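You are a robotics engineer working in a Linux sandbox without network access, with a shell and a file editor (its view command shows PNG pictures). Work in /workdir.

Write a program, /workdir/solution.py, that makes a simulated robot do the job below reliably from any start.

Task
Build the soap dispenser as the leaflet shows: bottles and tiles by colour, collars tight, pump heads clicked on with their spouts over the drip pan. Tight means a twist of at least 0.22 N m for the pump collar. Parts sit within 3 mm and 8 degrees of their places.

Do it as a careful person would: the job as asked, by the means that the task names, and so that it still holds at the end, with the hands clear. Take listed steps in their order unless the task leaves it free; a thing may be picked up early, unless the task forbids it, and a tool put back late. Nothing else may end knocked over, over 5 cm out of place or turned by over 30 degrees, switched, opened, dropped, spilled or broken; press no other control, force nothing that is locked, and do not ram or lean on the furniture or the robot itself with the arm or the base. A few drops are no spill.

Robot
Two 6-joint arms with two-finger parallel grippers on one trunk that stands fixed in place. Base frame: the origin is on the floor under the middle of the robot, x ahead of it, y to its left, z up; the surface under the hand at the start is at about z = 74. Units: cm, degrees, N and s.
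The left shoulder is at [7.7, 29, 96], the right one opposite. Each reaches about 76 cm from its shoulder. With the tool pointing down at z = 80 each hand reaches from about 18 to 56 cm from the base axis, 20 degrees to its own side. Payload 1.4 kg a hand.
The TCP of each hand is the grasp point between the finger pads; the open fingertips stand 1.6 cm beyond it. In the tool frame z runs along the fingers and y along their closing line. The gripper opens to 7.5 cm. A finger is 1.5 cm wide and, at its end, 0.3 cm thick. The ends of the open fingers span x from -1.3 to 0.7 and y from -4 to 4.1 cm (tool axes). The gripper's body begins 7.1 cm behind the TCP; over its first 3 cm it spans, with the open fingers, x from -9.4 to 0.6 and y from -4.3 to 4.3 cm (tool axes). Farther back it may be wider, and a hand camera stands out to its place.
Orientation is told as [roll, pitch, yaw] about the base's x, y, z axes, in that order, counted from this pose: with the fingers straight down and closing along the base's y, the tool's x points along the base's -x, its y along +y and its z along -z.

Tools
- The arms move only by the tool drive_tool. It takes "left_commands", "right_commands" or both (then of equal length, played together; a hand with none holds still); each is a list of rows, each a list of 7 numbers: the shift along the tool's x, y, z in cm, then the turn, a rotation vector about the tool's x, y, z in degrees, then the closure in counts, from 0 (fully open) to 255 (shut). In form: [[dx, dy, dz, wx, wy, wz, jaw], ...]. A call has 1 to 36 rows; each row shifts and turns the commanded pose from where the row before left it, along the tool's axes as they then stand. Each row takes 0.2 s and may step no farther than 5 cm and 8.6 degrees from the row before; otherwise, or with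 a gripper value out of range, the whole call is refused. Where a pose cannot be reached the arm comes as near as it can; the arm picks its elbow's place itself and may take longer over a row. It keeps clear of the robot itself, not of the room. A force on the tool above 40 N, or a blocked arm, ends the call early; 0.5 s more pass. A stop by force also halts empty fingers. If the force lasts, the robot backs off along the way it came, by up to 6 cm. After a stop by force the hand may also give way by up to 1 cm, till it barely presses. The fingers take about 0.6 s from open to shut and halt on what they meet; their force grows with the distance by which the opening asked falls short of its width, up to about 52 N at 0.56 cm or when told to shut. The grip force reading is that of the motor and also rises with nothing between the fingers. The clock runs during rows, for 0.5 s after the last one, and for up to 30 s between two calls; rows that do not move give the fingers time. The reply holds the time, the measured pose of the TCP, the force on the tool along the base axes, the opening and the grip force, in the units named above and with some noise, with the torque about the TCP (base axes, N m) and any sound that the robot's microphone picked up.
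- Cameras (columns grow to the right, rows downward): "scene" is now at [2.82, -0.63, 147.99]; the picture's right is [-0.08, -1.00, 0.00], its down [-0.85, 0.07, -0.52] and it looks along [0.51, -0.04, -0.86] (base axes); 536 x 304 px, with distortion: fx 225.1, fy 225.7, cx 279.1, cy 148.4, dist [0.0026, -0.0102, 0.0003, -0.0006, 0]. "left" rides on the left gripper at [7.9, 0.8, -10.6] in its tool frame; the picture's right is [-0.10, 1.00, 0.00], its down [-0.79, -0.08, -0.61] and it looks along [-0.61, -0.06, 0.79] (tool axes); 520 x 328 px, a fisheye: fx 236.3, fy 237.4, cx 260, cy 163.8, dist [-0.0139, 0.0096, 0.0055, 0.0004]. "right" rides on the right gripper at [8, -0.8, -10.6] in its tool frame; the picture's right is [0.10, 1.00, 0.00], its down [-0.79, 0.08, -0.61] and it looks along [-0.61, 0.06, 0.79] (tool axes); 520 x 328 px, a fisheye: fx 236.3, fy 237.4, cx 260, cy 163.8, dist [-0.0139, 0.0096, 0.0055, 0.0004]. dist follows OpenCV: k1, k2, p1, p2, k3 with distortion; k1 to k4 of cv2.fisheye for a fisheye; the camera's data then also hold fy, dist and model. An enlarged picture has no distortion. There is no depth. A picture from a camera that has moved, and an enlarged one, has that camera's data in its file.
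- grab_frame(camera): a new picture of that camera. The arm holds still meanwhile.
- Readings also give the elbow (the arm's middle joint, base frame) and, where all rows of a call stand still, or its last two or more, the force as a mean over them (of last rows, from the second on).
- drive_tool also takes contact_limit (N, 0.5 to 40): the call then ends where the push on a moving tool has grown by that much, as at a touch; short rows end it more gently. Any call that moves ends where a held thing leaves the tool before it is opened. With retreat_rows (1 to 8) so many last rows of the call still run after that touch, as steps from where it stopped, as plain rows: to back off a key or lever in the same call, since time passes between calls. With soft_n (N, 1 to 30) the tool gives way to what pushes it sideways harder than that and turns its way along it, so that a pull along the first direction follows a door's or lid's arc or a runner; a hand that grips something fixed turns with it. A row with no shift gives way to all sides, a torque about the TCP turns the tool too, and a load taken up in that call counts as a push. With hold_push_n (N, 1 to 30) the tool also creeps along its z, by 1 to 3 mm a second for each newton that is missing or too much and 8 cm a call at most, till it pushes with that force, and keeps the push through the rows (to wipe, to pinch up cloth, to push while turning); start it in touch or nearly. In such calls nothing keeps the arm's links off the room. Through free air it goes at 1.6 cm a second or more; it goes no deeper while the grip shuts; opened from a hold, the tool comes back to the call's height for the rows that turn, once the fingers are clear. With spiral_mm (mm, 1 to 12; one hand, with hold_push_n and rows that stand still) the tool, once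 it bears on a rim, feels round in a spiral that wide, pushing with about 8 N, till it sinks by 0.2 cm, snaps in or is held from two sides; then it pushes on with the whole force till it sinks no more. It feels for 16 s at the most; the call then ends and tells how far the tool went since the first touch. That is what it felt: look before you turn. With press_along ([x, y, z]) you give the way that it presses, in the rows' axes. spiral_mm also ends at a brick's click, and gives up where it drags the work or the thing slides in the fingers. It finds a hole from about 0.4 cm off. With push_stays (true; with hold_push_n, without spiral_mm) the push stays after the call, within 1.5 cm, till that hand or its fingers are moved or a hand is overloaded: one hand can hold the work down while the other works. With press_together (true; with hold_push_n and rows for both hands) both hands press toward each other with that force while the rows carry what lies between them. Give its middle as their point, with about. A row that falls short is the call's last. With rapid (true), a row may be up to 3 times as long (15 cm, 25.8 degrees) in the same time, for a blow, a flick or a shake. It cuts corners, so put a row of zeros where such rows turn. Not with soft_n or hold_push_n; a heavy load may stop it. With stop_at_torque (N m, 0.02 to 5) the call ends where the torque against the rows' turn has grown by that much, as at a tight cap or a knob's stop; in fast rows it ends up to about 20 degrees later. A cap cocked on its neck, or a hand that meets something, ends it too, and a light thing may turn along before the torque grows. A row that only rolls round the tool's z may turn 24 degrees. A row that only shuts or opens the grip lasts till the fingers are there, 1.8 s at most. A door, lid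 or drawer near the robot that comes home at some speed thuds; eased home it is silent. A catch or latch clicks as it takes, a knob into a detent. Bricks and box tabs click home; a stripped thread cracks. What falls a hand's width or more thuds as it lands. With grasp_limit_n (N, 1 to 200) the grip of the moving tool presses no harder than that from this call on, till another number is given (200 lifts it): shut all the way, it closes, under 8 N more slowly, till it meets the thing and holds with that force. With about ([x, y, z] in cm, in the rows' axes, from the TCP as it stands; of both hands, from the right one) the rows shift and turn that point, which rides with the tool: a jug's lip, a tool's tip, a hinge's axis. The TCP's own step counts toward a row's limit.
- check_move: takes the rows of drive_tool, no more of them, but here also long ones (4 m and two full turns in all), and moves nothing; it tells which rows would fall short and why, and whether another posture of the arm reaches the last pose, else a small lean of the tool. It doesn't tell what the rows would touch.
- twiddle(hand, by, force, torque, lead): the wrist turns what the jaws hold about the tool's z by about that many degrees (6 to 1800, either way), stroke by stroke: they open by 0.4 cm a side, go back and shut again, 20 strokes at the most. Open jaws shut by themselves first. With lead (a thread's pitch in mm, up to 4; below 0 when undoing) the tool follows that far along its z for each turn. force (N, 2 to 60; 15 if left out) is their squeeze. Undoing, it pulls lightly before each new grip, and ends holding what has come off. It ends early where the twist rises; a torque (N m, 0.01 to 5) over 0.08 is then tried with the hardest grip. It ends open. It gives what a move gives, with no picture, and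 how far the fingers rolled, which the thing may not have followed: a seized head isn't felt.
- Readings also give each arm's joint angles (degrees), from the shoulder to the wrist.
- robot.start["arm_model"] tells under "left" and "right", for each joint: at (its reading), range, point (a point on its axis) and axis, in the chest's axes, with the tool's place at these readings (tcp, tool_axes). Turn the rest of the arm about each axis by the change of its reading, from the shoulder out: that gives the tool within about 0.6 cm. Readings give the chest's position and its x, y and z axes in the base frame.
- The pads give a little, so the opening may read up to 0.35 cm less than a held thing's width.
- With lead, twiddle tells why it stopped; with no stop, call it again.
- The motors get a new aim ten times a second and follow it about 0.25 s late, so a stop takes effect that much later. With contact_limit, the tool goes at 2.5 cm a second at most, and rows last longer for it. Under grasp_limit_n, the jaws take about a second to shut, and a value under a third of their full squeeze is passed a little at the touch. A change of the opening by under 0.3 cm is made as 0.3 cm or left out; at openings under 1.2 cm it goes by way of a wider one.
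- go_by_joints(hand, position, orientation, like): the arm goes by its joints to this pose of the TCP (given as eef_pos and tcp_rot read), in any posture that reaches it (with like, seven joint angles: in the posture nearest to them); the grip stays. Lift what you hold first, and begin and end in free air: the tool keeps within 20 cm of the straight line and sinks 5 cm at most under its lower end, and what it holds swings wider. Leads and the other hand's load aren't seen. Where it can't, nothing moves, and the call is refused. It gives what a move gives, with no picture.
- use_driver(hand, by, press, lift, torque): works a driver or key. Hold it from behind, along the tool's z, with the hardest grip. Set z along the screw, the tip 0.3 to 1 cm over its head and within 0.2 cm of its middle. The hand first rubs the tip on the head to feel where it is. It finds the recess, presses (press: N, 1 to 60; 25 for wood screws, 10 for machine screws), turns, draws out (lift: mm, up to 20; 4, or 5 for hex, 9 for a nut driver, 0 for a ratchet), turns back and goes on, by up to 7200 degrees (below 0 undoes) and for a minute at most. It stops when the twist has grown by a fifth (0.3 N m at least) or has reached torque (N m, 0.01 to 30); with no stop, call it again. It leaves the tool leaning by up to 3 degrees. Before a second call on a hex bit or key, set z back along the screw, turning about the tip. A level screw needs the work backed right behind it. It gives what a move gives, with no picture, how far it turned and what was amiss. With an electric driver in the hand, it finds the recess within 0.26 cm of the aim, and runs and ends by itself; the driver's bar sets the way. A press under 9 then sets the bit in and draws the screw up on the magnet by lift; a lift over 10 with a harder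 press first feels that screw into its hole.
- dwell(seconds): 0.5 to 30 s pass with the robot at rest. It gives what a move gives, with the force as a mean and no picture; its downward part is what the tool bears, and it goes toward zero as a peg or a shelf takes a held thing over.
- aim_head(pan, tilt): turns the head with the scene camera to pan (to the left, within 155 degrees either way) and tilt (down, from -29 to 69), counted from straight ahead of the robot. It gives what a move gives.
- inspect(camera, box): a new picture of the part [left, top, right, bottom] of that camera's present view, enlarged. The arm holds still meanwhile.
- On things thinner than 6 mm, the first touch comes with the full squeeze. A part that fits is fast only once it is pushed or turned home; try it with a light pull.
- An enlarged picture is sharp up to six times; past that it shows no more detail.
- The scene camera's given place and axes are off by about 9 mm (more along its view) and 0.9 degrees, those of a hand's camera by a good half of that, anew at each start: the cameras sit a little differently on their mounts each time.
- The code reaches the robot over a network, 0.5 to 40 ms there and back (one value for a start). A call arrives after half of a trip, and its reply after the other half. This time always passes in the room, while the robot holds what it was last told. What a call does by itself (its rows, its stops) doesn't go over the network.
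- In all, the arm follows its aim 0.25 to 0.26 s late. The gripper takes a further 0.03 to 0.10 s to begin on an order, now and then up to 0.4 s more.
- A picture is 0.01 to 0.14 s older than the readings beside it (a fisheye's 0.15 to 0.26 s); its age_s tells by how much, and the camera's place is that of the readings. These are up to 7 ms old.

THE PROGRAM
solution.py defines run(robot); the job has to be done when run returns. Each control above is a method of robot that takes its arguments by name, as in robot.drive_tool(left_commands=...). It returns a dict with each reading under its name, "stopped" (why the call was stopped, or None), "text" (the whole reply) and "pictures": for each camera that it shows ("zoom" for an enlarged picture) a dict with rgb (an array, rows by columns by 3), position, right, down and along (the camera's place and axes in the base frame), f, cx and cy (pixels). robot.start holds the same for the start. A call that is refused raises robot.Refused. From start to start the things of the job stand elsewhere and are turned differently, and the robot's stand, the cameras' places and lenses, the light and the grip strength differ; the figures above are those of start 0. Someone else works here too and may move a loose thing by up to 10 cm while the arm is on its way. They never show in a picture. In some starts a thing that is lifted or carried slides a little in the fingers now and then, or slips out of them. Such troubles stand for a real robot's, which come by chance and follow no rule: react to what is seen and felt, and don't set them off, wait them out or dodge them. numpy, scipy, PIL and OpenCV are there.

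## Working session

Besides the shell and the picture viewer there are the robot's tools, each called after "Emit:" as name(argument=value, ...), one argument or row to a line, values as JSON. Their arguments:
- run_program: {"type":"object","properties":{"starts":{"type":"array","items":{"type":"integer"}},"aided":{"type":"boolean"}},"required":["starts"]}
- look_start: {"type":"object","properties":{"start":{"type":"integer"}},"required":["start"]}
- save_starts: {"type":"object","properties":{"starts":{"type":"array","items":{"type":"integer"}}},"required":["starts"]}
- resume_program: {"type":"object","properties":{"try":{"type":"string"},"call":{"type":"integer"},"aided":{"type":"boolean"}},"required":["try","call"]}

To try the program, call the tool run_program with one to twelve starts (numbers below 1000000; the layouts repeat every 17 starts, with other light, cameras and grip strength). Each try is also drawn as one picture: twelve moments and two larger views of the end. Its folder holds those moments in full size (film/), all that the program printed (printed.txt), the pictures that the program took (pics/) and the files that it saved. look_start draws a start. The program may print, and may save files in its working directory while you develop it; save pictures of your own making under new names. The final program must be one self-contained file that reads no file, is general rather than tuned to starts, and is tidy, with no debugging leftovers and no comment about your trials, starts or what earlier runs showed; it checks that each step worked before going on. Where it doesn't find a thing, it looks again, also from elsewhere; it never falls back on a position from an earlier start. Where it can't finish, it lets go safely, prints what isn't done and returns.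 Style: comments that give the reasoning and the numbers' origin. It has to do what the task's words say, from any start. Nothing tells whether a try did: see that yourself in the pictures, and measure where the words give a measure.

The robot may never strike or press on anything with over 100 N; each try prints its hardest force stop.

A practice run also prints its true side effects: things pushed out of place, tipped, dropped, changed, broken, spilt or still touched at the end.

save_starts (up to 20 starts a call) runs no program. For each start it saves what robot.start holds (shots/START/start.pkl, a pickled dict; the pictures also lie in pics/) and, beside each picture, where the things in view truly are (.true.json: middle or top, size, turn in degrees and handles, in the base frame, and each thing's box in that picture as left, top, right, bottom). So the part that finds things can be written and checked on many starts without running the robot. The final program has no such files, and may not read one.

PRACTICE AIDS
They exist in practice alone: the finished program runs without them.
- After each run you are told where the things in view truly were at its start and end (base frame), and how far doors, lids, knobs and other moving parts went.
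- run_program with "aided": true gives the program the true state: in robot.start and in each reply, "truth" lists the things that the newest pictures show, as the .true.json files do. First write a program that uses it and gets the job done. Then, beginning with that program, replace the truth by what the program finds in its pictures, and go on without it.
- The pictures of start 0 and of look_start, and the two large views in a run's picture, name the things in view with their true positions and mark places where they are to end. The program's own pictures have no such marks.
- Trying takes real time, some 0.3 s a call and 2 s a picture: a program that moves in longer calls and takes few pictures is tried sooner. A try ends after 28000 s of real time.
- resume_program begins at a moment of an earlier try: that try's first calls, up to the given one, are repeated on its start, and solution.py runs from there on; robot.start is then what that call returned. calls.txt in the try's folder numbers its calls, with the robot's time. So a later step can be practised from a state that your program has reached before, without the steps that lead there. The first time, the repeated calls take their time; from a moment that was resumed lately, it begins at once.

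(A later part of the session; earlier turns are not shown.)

```bash
cd /workdir && cat src/parts.py src/find.py src/debug.py mk.sh ck.sh
```

```text
# ----------------------------------------------------------------------------
# The parts: how each may lie, how it is gripped and how it goes in
# ----------------------------------------------------------------------------

class Rest:
    """A way to lie on level ground: turned by turn, with the point at that height over the ground.
    Within half of period either way it looks different from each side. stand is what holds it up."""

    def __init__(self, period, turn=(0, 0, 0), point=(0, 0, 0), height=0.0, stand=(), leaning=False):
        self.pose = up(height) @ pose(R=rot(turn)) @ pose(-np.array(point, float))
        self.period, self.stand, self.leaning = period, list(stand), leaning

    def yaws(self, step):
        return np.arange(0, max(self.period, 1), step) - self.period / 2


class Kind:
    """shapes: solids by colour. rests: how it lies as laid out; tumbles: how else, after a fall.
    grips: (point, tool's yaws, width, reluctance) in the part's frame. turns: the yaws in which it
    may be built in. entry: how far it goes down into its seat; caught: the height over its seat under
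    which it is past every rim. squeeze: the grip in N. spare: its solids that the shutting fingers
    must not brush. leans: by how much it may be tipped back as it goes in, to lengthen the arm's reach."""
    TILTS = (-135, -120, -105, -90, -75, -60, -50, -40, -30, -15, 0, 10, 20, 28, 35, 42, 48, 54, 60, 75, 90, 105, 120, 135)

    def __init__(self, name, shapes, rests, tumbles, grips, turns, entry, caught, squeeze=30, spare=(), leans=(0,)):
        self.name, self.shapes, self.rests, self.tumbles = name, shapes, rests, tumbles
        self.turns, self.leans, self.entry, self.caught, self.squeeze = turns, leans, entry, caught, squeeze
        grasps = [(tool(point, yaw, tilt) @ pose(-PAD), width, cost)
                  for point, yaws, width, cost in grips for yaw in yaws for tilt in self.TILTS]
        if spare:
            grasps = [(T, width, cost) for T, width, cost in grasps
                      if clearance(apply(T, finger_skin(width))[None], [(spare, np.eye(4))])[0] > 0.2]
        self.grasps, self.widths, self.reluctance = map(np.array, zip(*grasps))


ROUND, SQUARE = tuple(range(0, 360, 15)), (0, 90, 180, 270)
# The fingertips end about 1 cm under a grip point, which sets the grip points' least heights. Long
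# parts are best taken on the camera's side of their middle, so that it sees their near end.
TILES = Kind('tile', TILE, [Rest(180, stand=TILE_STAND)], [Rest(180), Rest(180, (0, 90, 0), (0, 0, 1.5), 0.25)],
             [((0, 0, 2.45), (0, 180), 4.4, 0), ((0, 0, 2.45), (90, 270), 0.5, 6),
              *(((x, 0, 2.4), (0, 180), 4.4, 15 + 10 * abs(x)) for x in (-0.9, -0.7, 0.7, 0.9))], (0,), 0.8, 0.35)
PANS = Kind('drip pan', {None: PAN}, [Rest(180)], [],
            [((0, -side * y, 1.6), (side * 90,), 3.2, cost) for y, cost in ((2.5, 0), (0, 2), (5, 2), (-3, 5))
             for side in (1, -1)], (0, 180), 0.4, 0.2)
BOTTLES = Kind('bottle', BOTTLE, [Rest(90), Rest(360, (0, 90, 0), (0, 0, 5), 2.29),
                                  *(Rest(360, turn, leaning=True) for turn in ((15, 0, 0), (11, 11, 0)))], [],
               [((0, 0, 9.5), ROUND, 2.5, 0), ((0, 0, 6.2), SQUARE, 4.6, 3), ((0, 0, 4.6), SQUARE, 4.6, 4)], SQUARE, 1.4, 0.4)
YOKES = Kind('yoke', {None: YOKE}, [Rest(180, height=0.9, stand=YOKE_STAND)], [Rest(180)],
             [((0, -side * y, 1.15), (side * 90,), 4.2, cost) for y, cost in ((3.3, 0), (0, 1), (6.6, 2))
              for side in (1, -1)], (0, 180), BOTTLE_TOP - SHOULDER, 0.55, squeeze=45, leans=(0, 5))
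INSERTS = Kind('pump insert', {None: INSERT}, [], [Rest(360, (0, 84.3, 0), (0, 0, -3.4), 0.83)],
               [((0, 0, 1.5), ROUND, 1.2, 0)], ROUND, 9.85, 0.5)
COLLARS = Kind('collar', {None: COLLAR}, [Rest(0)], [Rest(360, (0, 90, 0), (0, 0, 1), 1.65), Rest(0, (0, 180, 0), height=2)],
               [((0, 0, 1.45), ROUND, 3.3, 0), ((0, 0, 0.9), ROUND, 3.3, 6)], ROUND, 3.8, 0.35)
HEADS = Kind('pump head', {None: HEAD}, [Rest(360)],
             [Rest(360, (0, 180, 0), height=1.85), *(Rest(360, (side * 90, 0, 0), (0, 0, 0.9), 1.15) for side in (1, -1))],
             [((0, 0, z), (yaw, yaw + 180), 2.3, (yaw / 50) ** 2 + cost) for yaw in range(-40, 41, 10)
              for z, cost in ((1.35, 0), (0.8, 6))], (0,), 1.0, 0.75, squeeze=45, spare=HEAD[1:])


class Part:
    def __init__(self, kind, colour=None, T=None):
        self.kind, self.colour, self.solids = kind, colour, kind.shapes[colour]
        self.name = f'{colour} {kind.name}' if colour else kind.name
        self.T = T  # None while it has not been found
        self.last = None  # the pose in which it was lost
        self.built = self.fallen = False
        self.turns = kind.turns
        corners = np.vstack([s.box for s in self.solids])
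        self.middle = (corners.min(0) + corners.max(0)) / 2
        self.size = max(4.5, 1.1 * np.linalg.norm(corners - self.middle, axis=1).max())
        self.keyed = 0 if kind in (INSERTS, COLLARS, HEADS) else corners[:, 1].max()  # the lever of a wrong yaw
        self.points = np.vstack([s.points[::6] for s in self.solids])

    @property
    def body(self):
        return self.solids, self.T

    @property
    def draw(self):
        """How far it has to be lifted to come free."""
        return self.kind.entry + 0.5 if self.kind is INSERTS and lean_of(self.T) < 30 else 1.5


# ----------------------------------------------------------------------------
# Finding things anywhere on the table
# ----------------------------------------------------------------------------

TABLE_TOP = 74.0  # as the task gives it


def on_level(view, pixels, z):
    """Where the rays through the pixels meet the level z."""
    eye, rays = view.T[:3, 3], view.rays(pixels)
    return eye + rays * ((z - eye[2]) / np.minimum(rays[:, 2:], -1e-3))


def panorama(robot):
    """One large picture of all that the arms can reach, joined from six enlarged ones."""
    whole = View(robot.grab_frame(camera='scene')['pictures']['scene'])
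    reach = whole.project(np.array([(x, side * y, TABLE_TOP + z) for side in (1, -1)
                                    for x, y, z in ((16, 56, 0), (78, 50, 12))]))
    low, high = reach.min(0), reach.max(0)
    size = min(((high - low) / (3, 2) / whole.size).max(), 0.3) * whole.size
    low = np.clip((low + high) / 2 - size * (1.5, 1), 0.04 * size, whole.size - size * (3.04, 2.04))
    pieces = []
    for place in itertools.product(range(3), range(2)):
        box = np.r_[low + size * place - 0.03 * size, low + size * place + 1.03 * size]
        picture = robot.inspect(camera='scene', box=[*map(float, box)])['pictures']['zoom']
        # Each picture has its own exposure; the whole one serves as the measure.
        left, top, right, bottom = box.round().astype(int)
        gain = whole.rgb[top:bottom, left:right].mean((0, 1)) / picture['rgb'].mean((0, 1))
        pieces.append((View(picture), gain))
    focal = np.mean([view.focal for view, _ in pieces])
    origin = np.max([view.centre / view.focal * focal for view, _ in pieces], 0)
    extent = np.max([(view.size - view.centre) / view.focal * focal for view, _ in pieces], 0) + origin
    rgb = np.zeros((*extent.astype(int)[::-1], 3), np.float32)
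    for view, gain in pieces:
        scale = focal / view.focal
        cv2.warpAffine(np.float32(view.rgb * gain), np.c_[np.diag(scale), origin - scale * view.centre],
                       rgb.shape[1::-1], rgb, borderMode=cv2.BORDER_TRANSPARENT)
    return View(dict(picture, rgb=rgb.clip(0, 255).astype(np.uint8), f=focal,
                     cx=origin[0] + 0.5, cy=origin[1] + 0.5))


def kit_bodies(kit, order):
    """What is fixed to the mat, with the sockets' dots in the given order of colours."""
    return [(BASE, kit), (MAT, kit)] + [(DOT[c], kit @ pose((0, y, BASE_TOP))) for c, y in zip(order, SOCKET_Y)]


def place_head(view, kit, order, others=()):
    """Sets the head camera's pose right by the kit; gives the share of the kit's rim that it sees."""
    for errors in ([1.0, 1.0, 1.5, 0.9, 0.9, 1.5], [0.1] * 6):  # the task's 9 mm and 0.9 degrees, and more
        H = lever(kit[:3, 3] - view.T[:3, 3]) @ np.kron(np.eye(2), view.T[:3, :3])
        fit = Fit([view], kit_bodies(kit, order), list(others), pose(kit[:3, 3]), H @ spread(errors) @ H.T)
        note('place_head', fit.delta, fit.support, fit.count, fit=fit)  #DBG
        view.T = inv(fit.motion) @ view.T
    return fit.support if fit.count > 100 else 0.0


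def find_kit(view):
    """The kit's pose and its dots' colours from left to right, or None. Sets the view right."""
    hues, dots = tint(view.image)[..., 1:], []
    level = TABLE_TOP + MAT_THICKNESS + BASE_TOP
    for colour, depth in itertools.product(COLOURS, (0.55, 0.3)):  # strong light makes a dot pale
        hue = TINTS[PAINT[colour], 1:]
        like = (hues @ hue > depth * hue @ hue) & (hues @ hue > 0.7 * np.linalg.norm(hue) * np.linalg.norm(hues, axis=2))
        _, _, stats, middles = cv2.connectedComponentsWithStats(like.astype(np.uint8))
        for p, pixels in zip(on_level(view, middles[1:], level), stats[1:, cv2.CC_STAT_AREA]):
            area = pixels * np.sum((p - view.T[:3, 3]) ** 2) / view.focal.prod()
            if 1.8 < area < 8:  # a dot measures 4.5 square cm
                dots.append((colour, p))
    rows = []
    for row in itertools.permutations(dots, 3):
        order, (left, middle, right) = zip(*row)
        flaw = abs(np.linalg.norm(left - right) - 2 * PITCH) + np.linalg.norm(left + right - 2 * middle)
        if len(set(order)) == 3 and left[1] > right[1] and flaw < 2:
            rows.append((flaw, order, middle, math.degrees(math.atan2(right[0] - left[0], left[1] - right[1]))))
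    told = view.T
    for _, order, middle, yaw in sorted(rows, key=lambda row: row[0])[:20]:
        kit, view.T = pose(middle - (0, 0, BASE_TOP), rot([0, 0, yaw])), told
        if place_head(view, kit, order) > 0.55:
            # The kit lies level on the table, which tells the camera's tilt and height. Its other
            # errors cannot be told from the kit's own place, so they stay as the robot gives them.
            back = spin(yaw_of(told @ inv(view.T)))
            back[:2, 3] = told[:2, 3] - apply(back, view.T[:3, 3])[:2]
            view.T = back @ view.T
            return back @ kit, order
    view.T = told
    return None


def on_mat(kit, points, margin=0.0):
    """Whether points are over the mat, were it wider by margin all round."""
    xy = (points[..., :2] - kit[:2, 3]) @ kit[:2, :2]
    return np.maximum(MAT_LO - xy, xy - MAT_HI).max(-1) <= margin


def ground(kit, p, margin=0.0):
    """The height of the mat or the table at a point."""
    return kit[2, 3] - (0 if on_mat(kit, p, margin) else MAT_THICKNESS)


def leeway(kit, solids, T):
    """How far a thing at T may be from lying flat (cm and degrees). It can lean where it
    reaches onto the mat, but has its weight beside it."""
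    corners = apply(T, np.vstack([s.box for s in solids]))
    feet = corners[corners[:, 2] < corners[:, 2].min() + 2.5]
    leans = on_mat(kit, feet, 0.4).any() and not on_mat(kit, apply(T, solids[0].middle), -0.8)
    return (0.4, 8, 8) if leans else (0.05, 0.3, 0.3)


def right_way_up(view, T):
    """A tile's outline does not tell its top from its foot, but its dark name is in the upper half."""
    def brightness(U):
        face = 0.25 * np.sign(apply(inv(U), view.T[:3, 3])[0])
        name = [(face, y, z) for y in np.linspace(-1.4, 1.4, 30) for z in np.linspace(1.6, 2.2, 5)]
        u, v = view.project(apply(U, name)).round().astype(int).clip(0, view.size - 1).T
        return view.image[v, u].mean()

    return min((T, T @ pose((0, 0, 2.97), rot([180, 0, 0]))), key=brightness)


class Finder:
    """Searches a view for solids that lie on the table, among the edges that known bodies leave unexplained."""
    SECTORS, CELL = 16, 8.0  # edge directions told apart; cm over which a thing looks much the same

    def __init__(self, view, kit):
        self.view, self.kit = view, kit
        gx, gy = (cv2.Sobel(view.image, cv2.CV_32F, *d) for d in ((1, 0), (0, 1)))
        strongest = (gx ** 2 + gy ** 2).argmax(2)[..., None]
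        gx, gy = (np.take_along_axis(g, strongest, 2)[..., 0] for g in (gx, gy))
        v, u = np.nonzero(cv2.Canny(gx.astype(np.int16), gy.astype(np.int16), 14, 24, L2gradient=True))
        across = np.c_[gx[v, u], gy[v, u]] / np.hypot(gx[v, u], gy[v, u])[:, None]
        self.uv, self.across = np.tile(np.c_[u, v], (2, 1)), np.vstack([across, -across])
        # At half size: where the picture has another colour than the bare mat or table.
        tints = tint(cv2.copyMakeBorder(view.image, 0, 2, 0, 2, cv2.BORDER_REPLICATE)[:view.size[1] + 1:2, :view.size[0] + 1:2])
        pixels = 2.0 * np.indices(tints.shape[:2])[::-1].reshape(2, -1).T
        paint = cast([(MAT, kit)], view.T[:3, 3], view.rays(pixels))[1].reshape(tints.shape[:2])
        self.covered = np.ones(paint.shape, np.float32)
        for bare in (paint == PAINT['mat'], paint == PAINT['table']):
            if bare.any():
                unlike = np.linalg.norm((tints[bare] - np.median(tints[bare], 0)) / [0.3, 0.05, 0.05], axis=1)
                self.covered[bare] = np.clip(unlike - 1, 0, 1)

    def sector(self, across):
        return np.rint(np.arctan2(across[:, 1], across[:, 0]) * self.SECTORS / (2 * np.pi)).astype(int) % self.SECTORS

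    def evidence(self, paint, known):
        """For each edge direction, a half-size picture of where a thing of that paint may end."""
        view = self.view
        inner, beyond = (cast(known, view.T[:3, 3], view.rays(self.uv + k * self.across))[1] for k in (-3, 3))
        # In front of a known body, only a vivid thing of another colour can be told from it.
        new = np.isin(inner, [PAINT['mat'], PAINT['table']]) & (inner == beyond)
        new |= (inner != paint) & (list(PAINTS)[paint] in COLOURS)
        maps = np.zeros((self.SECTORS, *(view.size[::-1] // 2 + 1)), np.float32)
        for some in np.array_split(np.nonzero(new)[0], new.sum() // 20000 + 1) if new.any() else ():
            edges = dict(uv=self.uv[some].astype(float), across=self.across[some], beyond=beyond[some],
                         paint=np.full(len(some), paint), crease=np.zeros(len(some), bool))
            marks = np.minimum(edge_marks(view, edges, 1)[0].max(1) / 0.6, 1)
            u, v = (self.uv[some] // 2).T
            for turn, share in ((-1, 0.8), (0, 1), (1, 0.8)):
                np.maximum.at(maps, ((self.sector(edges['across']) + turn) % self.SECTORS, v, u), share * marks)
        return np.array([np.maximum(cv2.dilate(m, np.ones((3, 3))), 0.7 * cv2.dilate(m, np.ones((5, 5)))) for m in maps])

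    def guesses(self, maps, solids, rest):
        """Scores and poses in which the solids' outline would lie on unexplained edges."""
        view, limit, busy = self.view, np.array(maps.shape[:0:-1]) - 1, (maps > 0.5).sum(0)
        shown = [s for s in solids if not s.mute]
        core = np.vstack([s.middle + share * (s.corners[::len(s.corners) // 8] - s.middle)
                          for s in shown if s.paint == shown[0].paint for share in (0.25, 0.6)])
        corners = apply(rest.pose, np.vstack([s.box for s in shown]))
        radius, height = np.linalg.norm(corners[:, :2], axis=1).max(), corners[:, 2].max()
        cube = np.array(list(itertools.product((-1, 1), (-1, 1), (0, 1))))
        for x, y in itertools.product(np.arange(-25, 24, self.CELL), np.arange(-52, 53, self.CELL)):
            p = apply(self.kit, (x, y, 0))
            p[2] = ground(self.kit, p)
            if rest.leaning and len({ground(self.kit, p + 0.8 * self.CELL * d) for d in cube}) == 1:
                continue
            middle = p + (0, 0, height / 2)
            anchor = view.project(middle)
            span = (view.project(middle + cube * (0.55 * self.CELL, 0.55 * self.CELL, 0)) - anchor) // 2
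            low, high = span.min(0).astype(int), span.max(0).astype(int)
            box = view.project(p + cube * (radius, radius, height)) // 2
            (left, top), (right, bottom) = np.clip([box.min(0) + low, box.max(0) + high], 0, limit).astype(int)
            if not view.shows(anchor, -20) or busy[top:bottom, left:right].sum() < 8 * np.ptp(box, axis=0).sum():
                continue
            shifts = np.mgrid[low[0]:high[0] + 2:2, low[1]:high[1] + 2:2].reshape(2, -1).T
            poses = [pose(p) @ spin(yaw) @ rest.pose for yaw in rest.yaws(min(15, 40 / radius))]  # 7 mm at the rim
            scores = np.zeros((len(poses), len(shifts)))
            for score, T in zip(scores, poses):
                edges = outline(view, [(solids, T)], [(rest.stand, T)], gap=max(4, 1.2 * radius), whole=True)
                if len(edges['uv']) >= 10:
                    (u, v), (i, j) = (np.clip((pixels // 2).astype(int) + shifts[:, None], 0, limit).T
                                      for pixels in (edges['uv'], view.project(apply(T, core))))
                    outward = edges['across'] * np.where(edges['paint'] == PAINT['other'], -1, 1)[:, None]  # holes
                    score += maps[self.sector(outward)[:, None], v, u].mean(0) * np.minimum(self.covered[j, i].mean(0) / 0.6, 1)
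            places = on_level(view, anchor + 2 * shifts, self.kit[2, 3] + height / 2)
            while scores.max() > 0.35:
                k, n = np.unravel_index(scores.argmax(), scores.shape)
                # What has its middle at the mat's very edge still stands on the mat.
                there = on_level(view, anchor + 2 * shifts[n], ground(self.kit, places[n], 0.5) + height / 2)[0]
                yield scores[k, n], pose(there - middle) @ poses[k]
                scores[:, np.linalg.norm(places - places[n], axis=1) < max(radius, 2.3)] = 0

    def find(self, solids, rests, known, most=1):
        """The poses of up to so many such things, each with the one of the rests that it lies in."""
        middles, maps = np.array([s.middle for s in solids]), self.evidence(solids[0].paint, known)
        guesses = [(score, T, rest) for rest in rests for score, T in self.guesses(maps, solids, rest)
                   if clearance(apply(T, middles)[None], known)[0] > -0.1
                   and (not rest.leaning or leeway(self.kit, solids, T)[1] > 1)]
        fits = []
        for score, T, rest in sorted(guesses, key=lambda guess: -guess[0])[:3 + 4 * most]:
            if any(apart(T, U)[0] < 0.5 and rank > 0.55 for rank, U, _ in fits):
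                continue
            loose = leeway(self.kit, solids, T)
            for spreads in ([0.6, 0.6, *loose, 12], [0.2, 0.2, *loose, 4]):
                fit = Fit([self.view], [(solids + rest.stand, T)], known, pose(apply(T, middles[0])), spread(spreads), small=True)
                T = fit.motion @ T
            note('guess', score, T[:3, 3], yaw_of(T), fit.support, fit.weakest, fit.score, fit.count)  #DBG
            if fit.support > 0.5 and fit.support * score > 0.4 and fit.weakest > 0.2 and fit.count >= 12:
                fits.append((fit.score * score ** 2 * min(1, 0.4 + fit.weakest), T, rest))
        found = []
        for _, T, rest in sorted(fits, key=lambda fit: -fit[0]):
            if len(found) < most and clearance(apply(T, middles)[None], [(solids, U) for U, _ in found])[0] > 0.2:
                found.append((T, rest))
        return found
import pickle, time
np.set_printoptions(precision=2, suppress=True, linewidth=250)
_N = [0]; _T = [0.0]; _CALLS = [0]
def note(*a, fit=None):
    tag = ''
    if fit is not None and getattr(fit, 'seen', None) and hasattr(fit, 'found') and len(fit.found) == sum(len(e['uv']) for _, e in fit.seen):
        _N[0] += 1; tag = f'[f{_N[0]:03d}]'; ims = []; n0 = 0
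        for v, e in fit.seen:
            im = np.zeros((max(x.rgb.shape[0] for x, _ in fit.seen), v.rgb.shape[1], 3), np.uint8); im[:v.rgb.shape[0]] = v.rgb
            for i, u in enumerate(e['uv']):
                cv2.circle(im, tuple(np.rint(u * 16).astype(int)), 12, (0, 255, 0) if fit.found[n0 + i] else (255, 0, 0), -1, cv2.LINE_AA, 4)
            n0 += len(e['uv']); ims.append(im)
        pickle.dump(fit.args, open(f'f{_N[0]:03d}.pkl', 'wb'))
        cv2.imwrite(f'f{_N[0]:03d}.jpg', np.hstack(ims)[..., ::-1], [1, 88])
    print(f'{_T[0]:.0f}', *[round(float(x), 2) if isinstance(x, (float, np.floating)) else x for x in a], tag, file=open('say.txt', 'a'))
def trace(h, T, n, options):
    r = h.reply; _T[0] = r['time_s']
    extra = [k for k in r if not k.startswith(('left', 'right', 'chest', 'head')) and k not in ('text', 'pictures', 'stopped', 'time_s', 'truth')]
    note('   >', h.name[0], n, h.pose[:3, 3], 'lag', h.reading[:3, 3] - T[:3, 3], rotvec(h.reading[:3, :3] @ T[:3, :3].T), 'F', h.force, 'M', np.array(r[h.name + '_moment']), 'w', h.width, r[h.name + '_grasp_force'], options or '', r['stopped'] or '', *[(k, r[k]) for k in extra])
class Counted:
    def __init__(s, robot): s._r = robot; s.start = robot.start; s.Refused = robot.Refused
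    def __getattr__(s, k):
        f = getattr(s._r, k)
        def g(**kw):
            _CALLS[0] += 1
            return f(**kw)
        return g
import io, types
def _named():
    out = {}
    for k, v in list(globals().items()):
        if isinstance(v, type) and v.__module__ == Job.__module__ or isinstance(v, Kind): out[id(v)] = k
        if isinstance(v, Kind):
            for i, r in enumerate(v.rests + v.tumbles): out[id(r.stand)] = f'({k}.rests + {k}.tumbles)[{i}].stand'
    out.update(_REG)
    return out
def checkpoint(job, tag):
    names = _named()
    class P(pickle.Pickler):
        def persistent_id(s, o):
            return 'robot' if o is job.robot else 'None' if isinstance(o, Fit) else names.get(id(o))
    for h in job.hands: h.reply = {k: v for k, v in h.reply.items() if k != 'pictures'}
    P(open(f'ck{_CALLS[0]}.pkl', 'wb')).dump((job, _CALLS[0], _N[0])); note('CHECKPOINT', _CALLS[0], tag, 'cpu', time.process_time())
def restore(robot, data):
    class U(pickle.Unpickler):
        def persistent_load(s, k): return robot if k == 'robot' else eval(k)
    job, _CALLS[0], _N[0] = U(io.BytesIO(data)).load()
    for k, v in dict(ghosts=[], origin=None).items(): job.__dict__.setdefault(k, v)
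    for p in job.parts: p.__dict__.setdefault('turns', (0, 180) if p.kind is TILES and p.last is not None else p.kind.turns)
    return job
def told(job, hand, goal):
    if 'truth' in job.robot.start:
        r = job.robot.grab_frame(camera=hand.name)
        near = sorted(r.get('truth', []), key=lambda t: np.linalg.norm(np.array(t['centre']) - goal[:3, 3]))
        word = hand.held.kind.name if hand.held else ''
        note('TRUTH', [(t['name'], t['centre'], t['yaw'], t['tilt']) for t in near if word.split(' ')[-1] in t['name']][:2])

def _registry():
    out = {}
    for k, v in list(globals().items()):
        if k.isupper() and k[0] != '_':
            for kk, vv in ([(k, v)] + [(f'{k}[{a!r}]', b) for a, b in (v.items() if isinstance(v, dict) else enumerate(v) if isinstance(v, list) else ())]):
                if isinstance(vv, list) and vv and isinstance(vv[0], Solid): out[id(vv)] = kk
    out[id(TILES.rests[0].stand)] = 'TILES.rests[0].stand'
    return out
_REG = _registry(); _vi = View.__init__; _fi = Fit.__init__
def _v(s, picture, T=None):
    _vi(s, picture, T); s.meta = {k: v for k, v in picture.items() if k != 'rgb'}; s.call = _CALLS[0]
def _f(s, views, bodies, others, pivot, prior, **kw):
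    enc = lambda B: [(_REG[id(a)], T) for a, T in B if id(a) in _REG]
    s.args = dict(views=[(v.call, v.meta, v.T.copy()) for v in views], bodies=enc(bodies), others=enc(others), pivot=pivot, prior=prior, kw=kw)
    _fi(s, views, bodies, others, pivot, prior, **kw)
View.__init__ = _v; Fit.__init__ = _f

#!/bin/sh
cd /workdir; cat src/geo.py src/vision.py src/model.py src/parts.py src/find.py src/hand.py src/job.py src/build.py src/debug.py "$@" > solution.py
#!/bin/sh
# ck.sh run n [seats] : writes tmp/ck.py with the checkpoint embedded
python3 -c "
import base64;print('import base64\nST = base64.b64decode(%r)' % base64.b64encode(open('/workdir/runs/$1/ck$2.pkl','rb').read()))
print('''def run(robot):
    robot = Counted(robot)
    job = restore(robot, ST)
    job.seats = job.seats[:${3:-99}]
    try:
        job.build()
    except Trouble as why:
        print(why)
    job.finish()''')" > /workdir/tmp/ck.py
/workdir/mk.sh /workdir/tmp/ck.py $4
```

```bash
cd /workdir && sed -n 18,58p src/job.py; cat src/model.py; cat tmp/t22.py; ls runs | tail -20
```

```text
    return np.degrees(np.arccos(np.clip(-T[..., 2, 2], -1, 1)))


class Workplace:
    PARKING = (27, 47, 101)  # for the left hand: beside the work and out of the head camera's way

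    def __init__(self, robot):
        self.robot = robot
        self.hands = [Hand(robot, 'left'), Hand(robot, 'right')]
        self.kit = self.order = self.rack = None
        self.ghosts = []  # where a lost part seemed to lie, but did not
        self.errand = None  # the hand that travelled last, and where to
        self.scenery = []  # bodies that are known well enough to take bearings from
        self.clutter = [(PLATE, np.eye(4))]  # bodies that are only in the way
        # Those that hide the most come first, as they are looked for in this order.
        self.parts = [*(Part(BOTTLES, c) for c in COLOURS), Part(YOKES), Part(PANS), *(Part(TILES, c) for c in COLOURS),
                      *(Part(kind) for kind in (INSERTS, HEADS, COLLARS) for _ in SOCKET_Y)]

    def bodies(self, but=None):
        return self.scenery + self.clutter + [p.body for p in self.parts if p is not but and p.T is not None]

    # -- planning

    def rate(self, hand, poses, widths, rise, bodies):
        """A cost for working at each of the tool poses and coming down to it from rise higher up
        (inf where the arm cannot, or the hand would touch something)."""
        widths = np.broadcast_to(widths, poses.shape[:-2])
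        costs = np.full(widths.shape, np.inf)
        upright = tilt_of(poses) < 62
        if not upright.any():
            return costs
        # A round part offers the same pose many times over.
        _, first, again = np.unique(np.c_[poses[upright].reshape(-1, 16), widths[upright]].round(3) + 0.0,
                                    axis=0, return_index=True, return_inverse=True)
        poses, widths = poses[upright][first], widths[upright][first]
        cost, room, fit = np.full(len(poses), np.inf), np.full(len(poses), np.inf), np.arange(len(poses))
        for height in (0, rise):
            if len(fit):
                q, there = hand.solve(up(height) @ poses[fit])
                near = (there > 1.5) & (poses[fit, 0, 3] < 36)  # a centimetre from the plate counts as 10 degrees
                there[near] = np.minimum(there[near], 10 * hand.plate_gap(q[near]) - 3)


# ----------------------------------------------------------------------------
# The kit's shapes (cm), measured in enlarged pictures from many sides
# ----------------------------------------------------------------------------

def block(lo, hi, paint, **more):
    return Solid([(x, y, z) for x in (lo[0], hi[0]) for y in (lo[1], hi[1]) for z in (lo[2], hi[2])],
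                 paint, **more)


def lathe(profile, paint, at=(0, 0), sides=36, **more):
    """An upright round solid through the given (radius, height) pairs."""
    turns = np.arange(sides) * 2 * np.pi / sides
    return Solid([(at[0] + r * math.cos(t), at[1] + r * math.sin(t), z) for r, z in profile for t in turns],
                 paint, **more)


def rod(a, b, radius, paint):
    """A round bar between two points of the x-z plane."""
    a, b = np.array(a, float), np.array(b, float)
    up = np.cross((b - a) / np.linalg.norm(b - a), [0, 1, 0])
    return Solid([p + radius * (math.cos(t) * up + [0, math.sin(t), 0])
                  for p in (a, b) for t in np.arange(16) * np.pi / 8], paint)


def rounded(lo, hi, radius, paint):
    """A block with rounded edges."""
    q = np.radians([0, 30, 60, 90])
    octant = [(math.cos(a) * math.cos(b), math.sin(a) * math.cos(b), math.sin(b)) for a in q for b in q[:3]]
    middle, half = (np.array(hi) + lo) / 2, (np.array(hi) - lo) / 2
    return Solid([middle + np.array([i, j, k]) * (half - radius + radius * np.array(d))
                  for d in octant + [(0, 0, 1)] for i in (-1, 1) for j in (-1, 1) for k in (-1, 1)], paint)


def hole(radius, z, y=0.0):
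    """A hole in a level face. Only its rim counts, as anything may show through it."""
    return lathe([(radius, z - 0.01), (radius, z + 0.01)], 'other', (0, y))


def board(low, high, **more):
    """The leaflet between two heights. It is an A3 sheet that leans back by 30 degrees."""
    return Solid([(z * math.tan(math.radians(30)) + x, y, z) for z in (low, high) for x in (0, 0.3)
                  for y in (21.1, -21.1)], 'white', spacing=0.6, **more)


def fence(x, y, half_x, half_y, wall, height, lead):
    """Four dark walls on the base round a rectangle, with a lead-in along their inner top edge."""
    top = BASE_TOP + height
    section = [(0, BASE_TOP), (wall, BASE_TOP), (wall, top), (lead, top), (0, top - 2 * lead)]
    walls = []
    for s in (-1, 1):
        walls.append([(x + s * (half_x + d), y + e * (half_y + wall), z) for d, z in section for e in (-1, 1)])
        walls.append([(x + e * (half_x + wall), y + s * (half_y + d), z) for d, z in section for e in (-1, 1)])
    return [Solid(corners, 'dark') for corners in walls]


# The kit's frame: origin on the mat under the middle socket, x to the back, y to the left.
BASE_TOP, PITCH, SLOT_X, PAN_X, POST_Y = 1.55, 6.6, -3.8, -7.1, 10.4
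SOCKET_Y = (PITCH, 0.0, -PITCH)
MAT_THICKNESS, MAT_LO, MAT_HI = 0.9, (-24.7, -38.7), (7.7, 38.2)
SHOULDER, BOTTLE_TOP = 8.0, 10.6
RACK_TOP, RACK_HOLES = 10.6, (5.5, 0.0, -5.5)

BASE = [rounded((-9.7, -11.62, 0), (3.35, 11.62, BASE_TOP), 0.33, 'marble'),
        *fence(PAN_X, 0, 1.68, 9.08, 0.3, 0.38, 0.1),
        *(wall for y in SOCKET_Y for wall in fence(0, y, 2.35, 2.35, 0.4, 1.4, 0.125)),
        *(wall for y in SOCKET_Y for wall in fence(SLOT_X, y, 0.3, 2.25, 0.3, 0.8, 0.1)),
        *(lathe([(0.39, BASE_TOP), (0.39, 10.6), (0.24, 10.75)], 'chrome', (0, y), 20)
          for y in (POST_Y, -POST_Y))]
MAT = [block((*MAT_LO, -MAT_THICKNESS), (*MAT_HI, 0), 'mat', spacing=0.6),
       block((-28, -62, -3), (35, 62, -MAT_THICKNESS), 'table', mute=True, spacing=50)]
RACK = [block((-1.55, -9, RACK_TOP - 0.6), (1.55, 9, RACK_TOP), 'wood'),
        *(block((-1.55, y - 0.39, 0), (1.55, y + 0.39, RACK_TOP - 0.6), 'wood') for y in (8.61, -8.61))]
LEAFLET = [board(0, 12), board(12, 32, mute=True)]
YOKE_STAND = [block((-2.15, y - 0.37, -0.9), (2.15, y + 0.37, 0), 'wood', mute=True) for y in (-7.45, 7.45)]
TILE_STAND = [block((x - 0.2, -1.5, 0), (x + 0.2, 1.5, 0.7), 'wood') for x in (-0.6, 0.6)]

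# Each part's frame has its origin under its middle and stands as the part does when built in.
# The insert's origin is under its flange; the head's is under its hub, the spout along -x.
DOT = {c: [lathe([(1.2, 0), (1.2, 0.01)], c)] for c in COLOURS}
TILE = {c: [block((-0.25, -2.2, 0), (0.25, 2.2, 2.97), c, spacing=0.12)] for c in COLOURS}
BOTTLE = {c: [rounded((-2.29, -2.29, 0), (2.29, 2.29, SHOULDER - 0.03), 0.5, c),
              lathe([(1.24, SHOULDER - 0.03), (1.24, BOTTLE_TOP - 0.03)], c, spacing=0.12)] for c in COLOURS}
# The pan's walls mirror the mat, so only its rim can be relied on.
PAN = [block((-1.6, -9, 1.47), (1.6, 9, 1.5), 'steel'), block((-1.59, -8.99, 0), (1.59, 8.99, 1.47), 'other', mute=True)]
YOKE = [block((-2.1, -11.4, 0), (2.1, 11.4, 0.8), 'dark'), *(hole(1.4, 0.8, y) for y in SOCKET_Y),
        *(hole(0.65, 0.8, y) for y in (POST_Y, -POST_Y))]
INSERT = [lathe([(0.08, -9.85), (0.21, -9.55), (0.21, -3.75)], 'white', sides=16),
          lathe([(0.21, -3.75), (0.75, -2.8), (0.75, 0)], 'white', spacing=0.12),
          lathe([(1.17, 0), (1.17, 0.2)], 'white'),
          lathe([(0.6, 0.2), (0.6, 1.6)], 'white', spacing=0.1),
          lathe([(0.35, 1.6), (0.35, 2.95), (0.27, 3.05)], 'white', sides=20, spacing=0.1)]
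COLLAR = [lathe([(1.645, 0), (1.645, 1.95), (1.62, 2)], 'chrome', sides=64, spacing=0.12),
          hole(0.66, 2), hole(1.3, 0)]
HEAD = [lathe([(1.15, 0), (1.15, 1.7), (1.0, 1.85)], 'dark', sides=48, spacing=0.12),
        rod((-1, 0, 1.3), (-4.52, 0, 1.3), 0.285, 'dark'),
        rod((-4.52, 0, 1.3), (-5.18, 0, 0.81), 0.285, 'dark')]


# The hand, in the tool's frame. A finger's sections: z, x of its slanted edge, and the y of its
# inner and outer face counted from its pad.
SECTIONS = [(1.42, -0.6, 0, 0.28), (-1.24, -2.85, 0.06, 0.77), (-3.35, -4.63, 0.2, 1.64), (-5.2, -7.5, 0.4, 2.5)]
FINGERS = [[Solid([(x, side * y, z) for z, back, inner, outer in SECTIONS[k:k + 2]
                   for x in (0.63, back) for y in (inner, outer)], 'dark', spacing=0.15) for k in range(3)]
           + [block((-9.4, min(side * 0.4, side * 3), -6.6), (0.8, max(side * 0.4, side * 3), -5.0), 'dark', mute=True)]
           for side in (1, -1)]
PALM = [block((-9.4, -4.6, -8.9), (0.9, 4.6, -5.9), 'dark', mute=True)]
WRIST = [lathe([(2.9, -15), (2.9, -8.9)], 'dark', (-4.4, 0), 12, spacing=1.5),
         block((-10, -4.5, -24), (2, 4.5, -15), 'dark', spacing=1.5),
         block((-1.5, -0.9, -12.5), (7, 0.9, -11.3), 'dark', spacing=1.0)]
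CAMERA = block((-1.3, -1.3, -2.4), (1.3, 1.3, 0.1), 'dark', spacing=0.8)  # in the camera's own frame
# Points over the hand's surface, too dense for a post to slip between them.
FINGER_SKIN = np.array([(x, y, z) for z in np.arange(1.55, -6.7, -0.5)
                        for back, inner, outer in [[np.interp(-z, -np.array(SECTIONS)[:, 0], column)
                                                    for column in np.array(SECTIONS)[:, 1:].T]]
                        for x in np.linspace(back, 0.63, int((1.8 - back) / 0.6))
                        for y in ((inner, (inner + outer) / 2, outer) if x == back else (outer,))])
BODY_SKIN = np.vstack([[(x, y, -5.9 if abs(y) < 2 else -5.0) for x in np.linspace(-9.4, 0.9, 18) for y in np.linspace(-4.6, 4.6, 16)],
                       PALM[0].points[::4], *(s.points for s in WRIST)])
PAD = np.array([0, 0, 0.7])  # the point between the pads that is put on a part's grip point
PLATE = [block((-10, -46.5, 80), (16.3, 46.5, 84.5), 'other', mute=True, spacing=50)]  # it carries the arms


def finger_skin(opening):
    return np.vstack([FINGER_SKIN * (1, side, 1) + (0, side * opening / 2, 0) for side in (1, -1)])
__name__='x'; exec(open('tmp/t21.py').read())
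LOG=[]
def note(*a,**k):
    if a[0]=='guess': LOG.append(a[1:])
I=np.eye(4)
for s in map(int,sys.argv[2:]):
    d=data(s); v=panorama(Rep(d)); kit,order=find_kit(v); tr=truth_of(d); Y=[t for t in tr if 'yoke' in t['name']][0]['centre']
    C=pose((Y[0]+14.5,Y[1],74.9))@inv(kit)
    known=kit_bodies(kit,order)+[(PLATE,I)]; t0=time.time(); F=Finder(v,kit)
    jobs=[('leaflet',LEAFLET,[Rest(60)],1),('rack',RACK,[Rest(180)],1)]+[(c+' refill',BOTTLE[c],BOTTLES.rests,1) for c in COLOURS]+[('yoke',YOKE,YOKES.rests,1),('pan',PAN,PANS.rests,1)]+[(c+' name',TILE[c],TILES.rests,1) for c in COLOURS]+[('head',HEAD,HEADS.rests,3),('collar',COLLAR,COLLARS.rests,3)]
    im=v.rgb.copy()
    for name,solids,rests,n in jobs:
        LOG.clear(); t=time.time(); R=[T for T,_ in F.find(solids,rests,known,n)]; out=[]
        for T in R:
            p=apply(C@T,(0,0,5.3) if 'refill' in name else (-2.1,0,0) if name=='head' else (0,0,0)); c=[np.array(x['centre']) for x in tr if name in x['name']] or [np.array([Y[0]+17.5,Y[1]-26,0])]
            e=min((p-x for x in c),key=np.linalg.norm); out.append((e[:2].round(1).tolist(),round(lean_of(T))))
            for u in outline(v,[(solids,T)],known,True)['uv']: cv2.circle(im,tuple(np.rint(u).astype(int)),1,(0,255,255),-1)
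        known+=[(solids,T) for T in R]
        bad=len(R)!=n or sum(np.abs(e).max()>0.75 for e,_ in out)>(name in('head','leaflet')) or sys.argv[1] in('all',name)
        if bad: print(name,'' if len(R)==n else 'MISSING',out,round(time.time()-t,1),' '.join(f'{g[0]:.2f}/{g[3]:.2f}/{g[4]:.2f}' for g in LOG[:5]))
    print('=====',s,round(time.time()-t0))
    cv2.imwrite(f'tmp/pano{s}.jpg',im[...,::-1])
021_start1
021_start10
021_start12
021_start14
021_start16
021_start3
021_start8
022_start11
022_start16
023_start11
024_start17
024_start18
024_start24
024_start25
024_start27
024_start28
024_start29
024_start33
025_start25
026_start25
```

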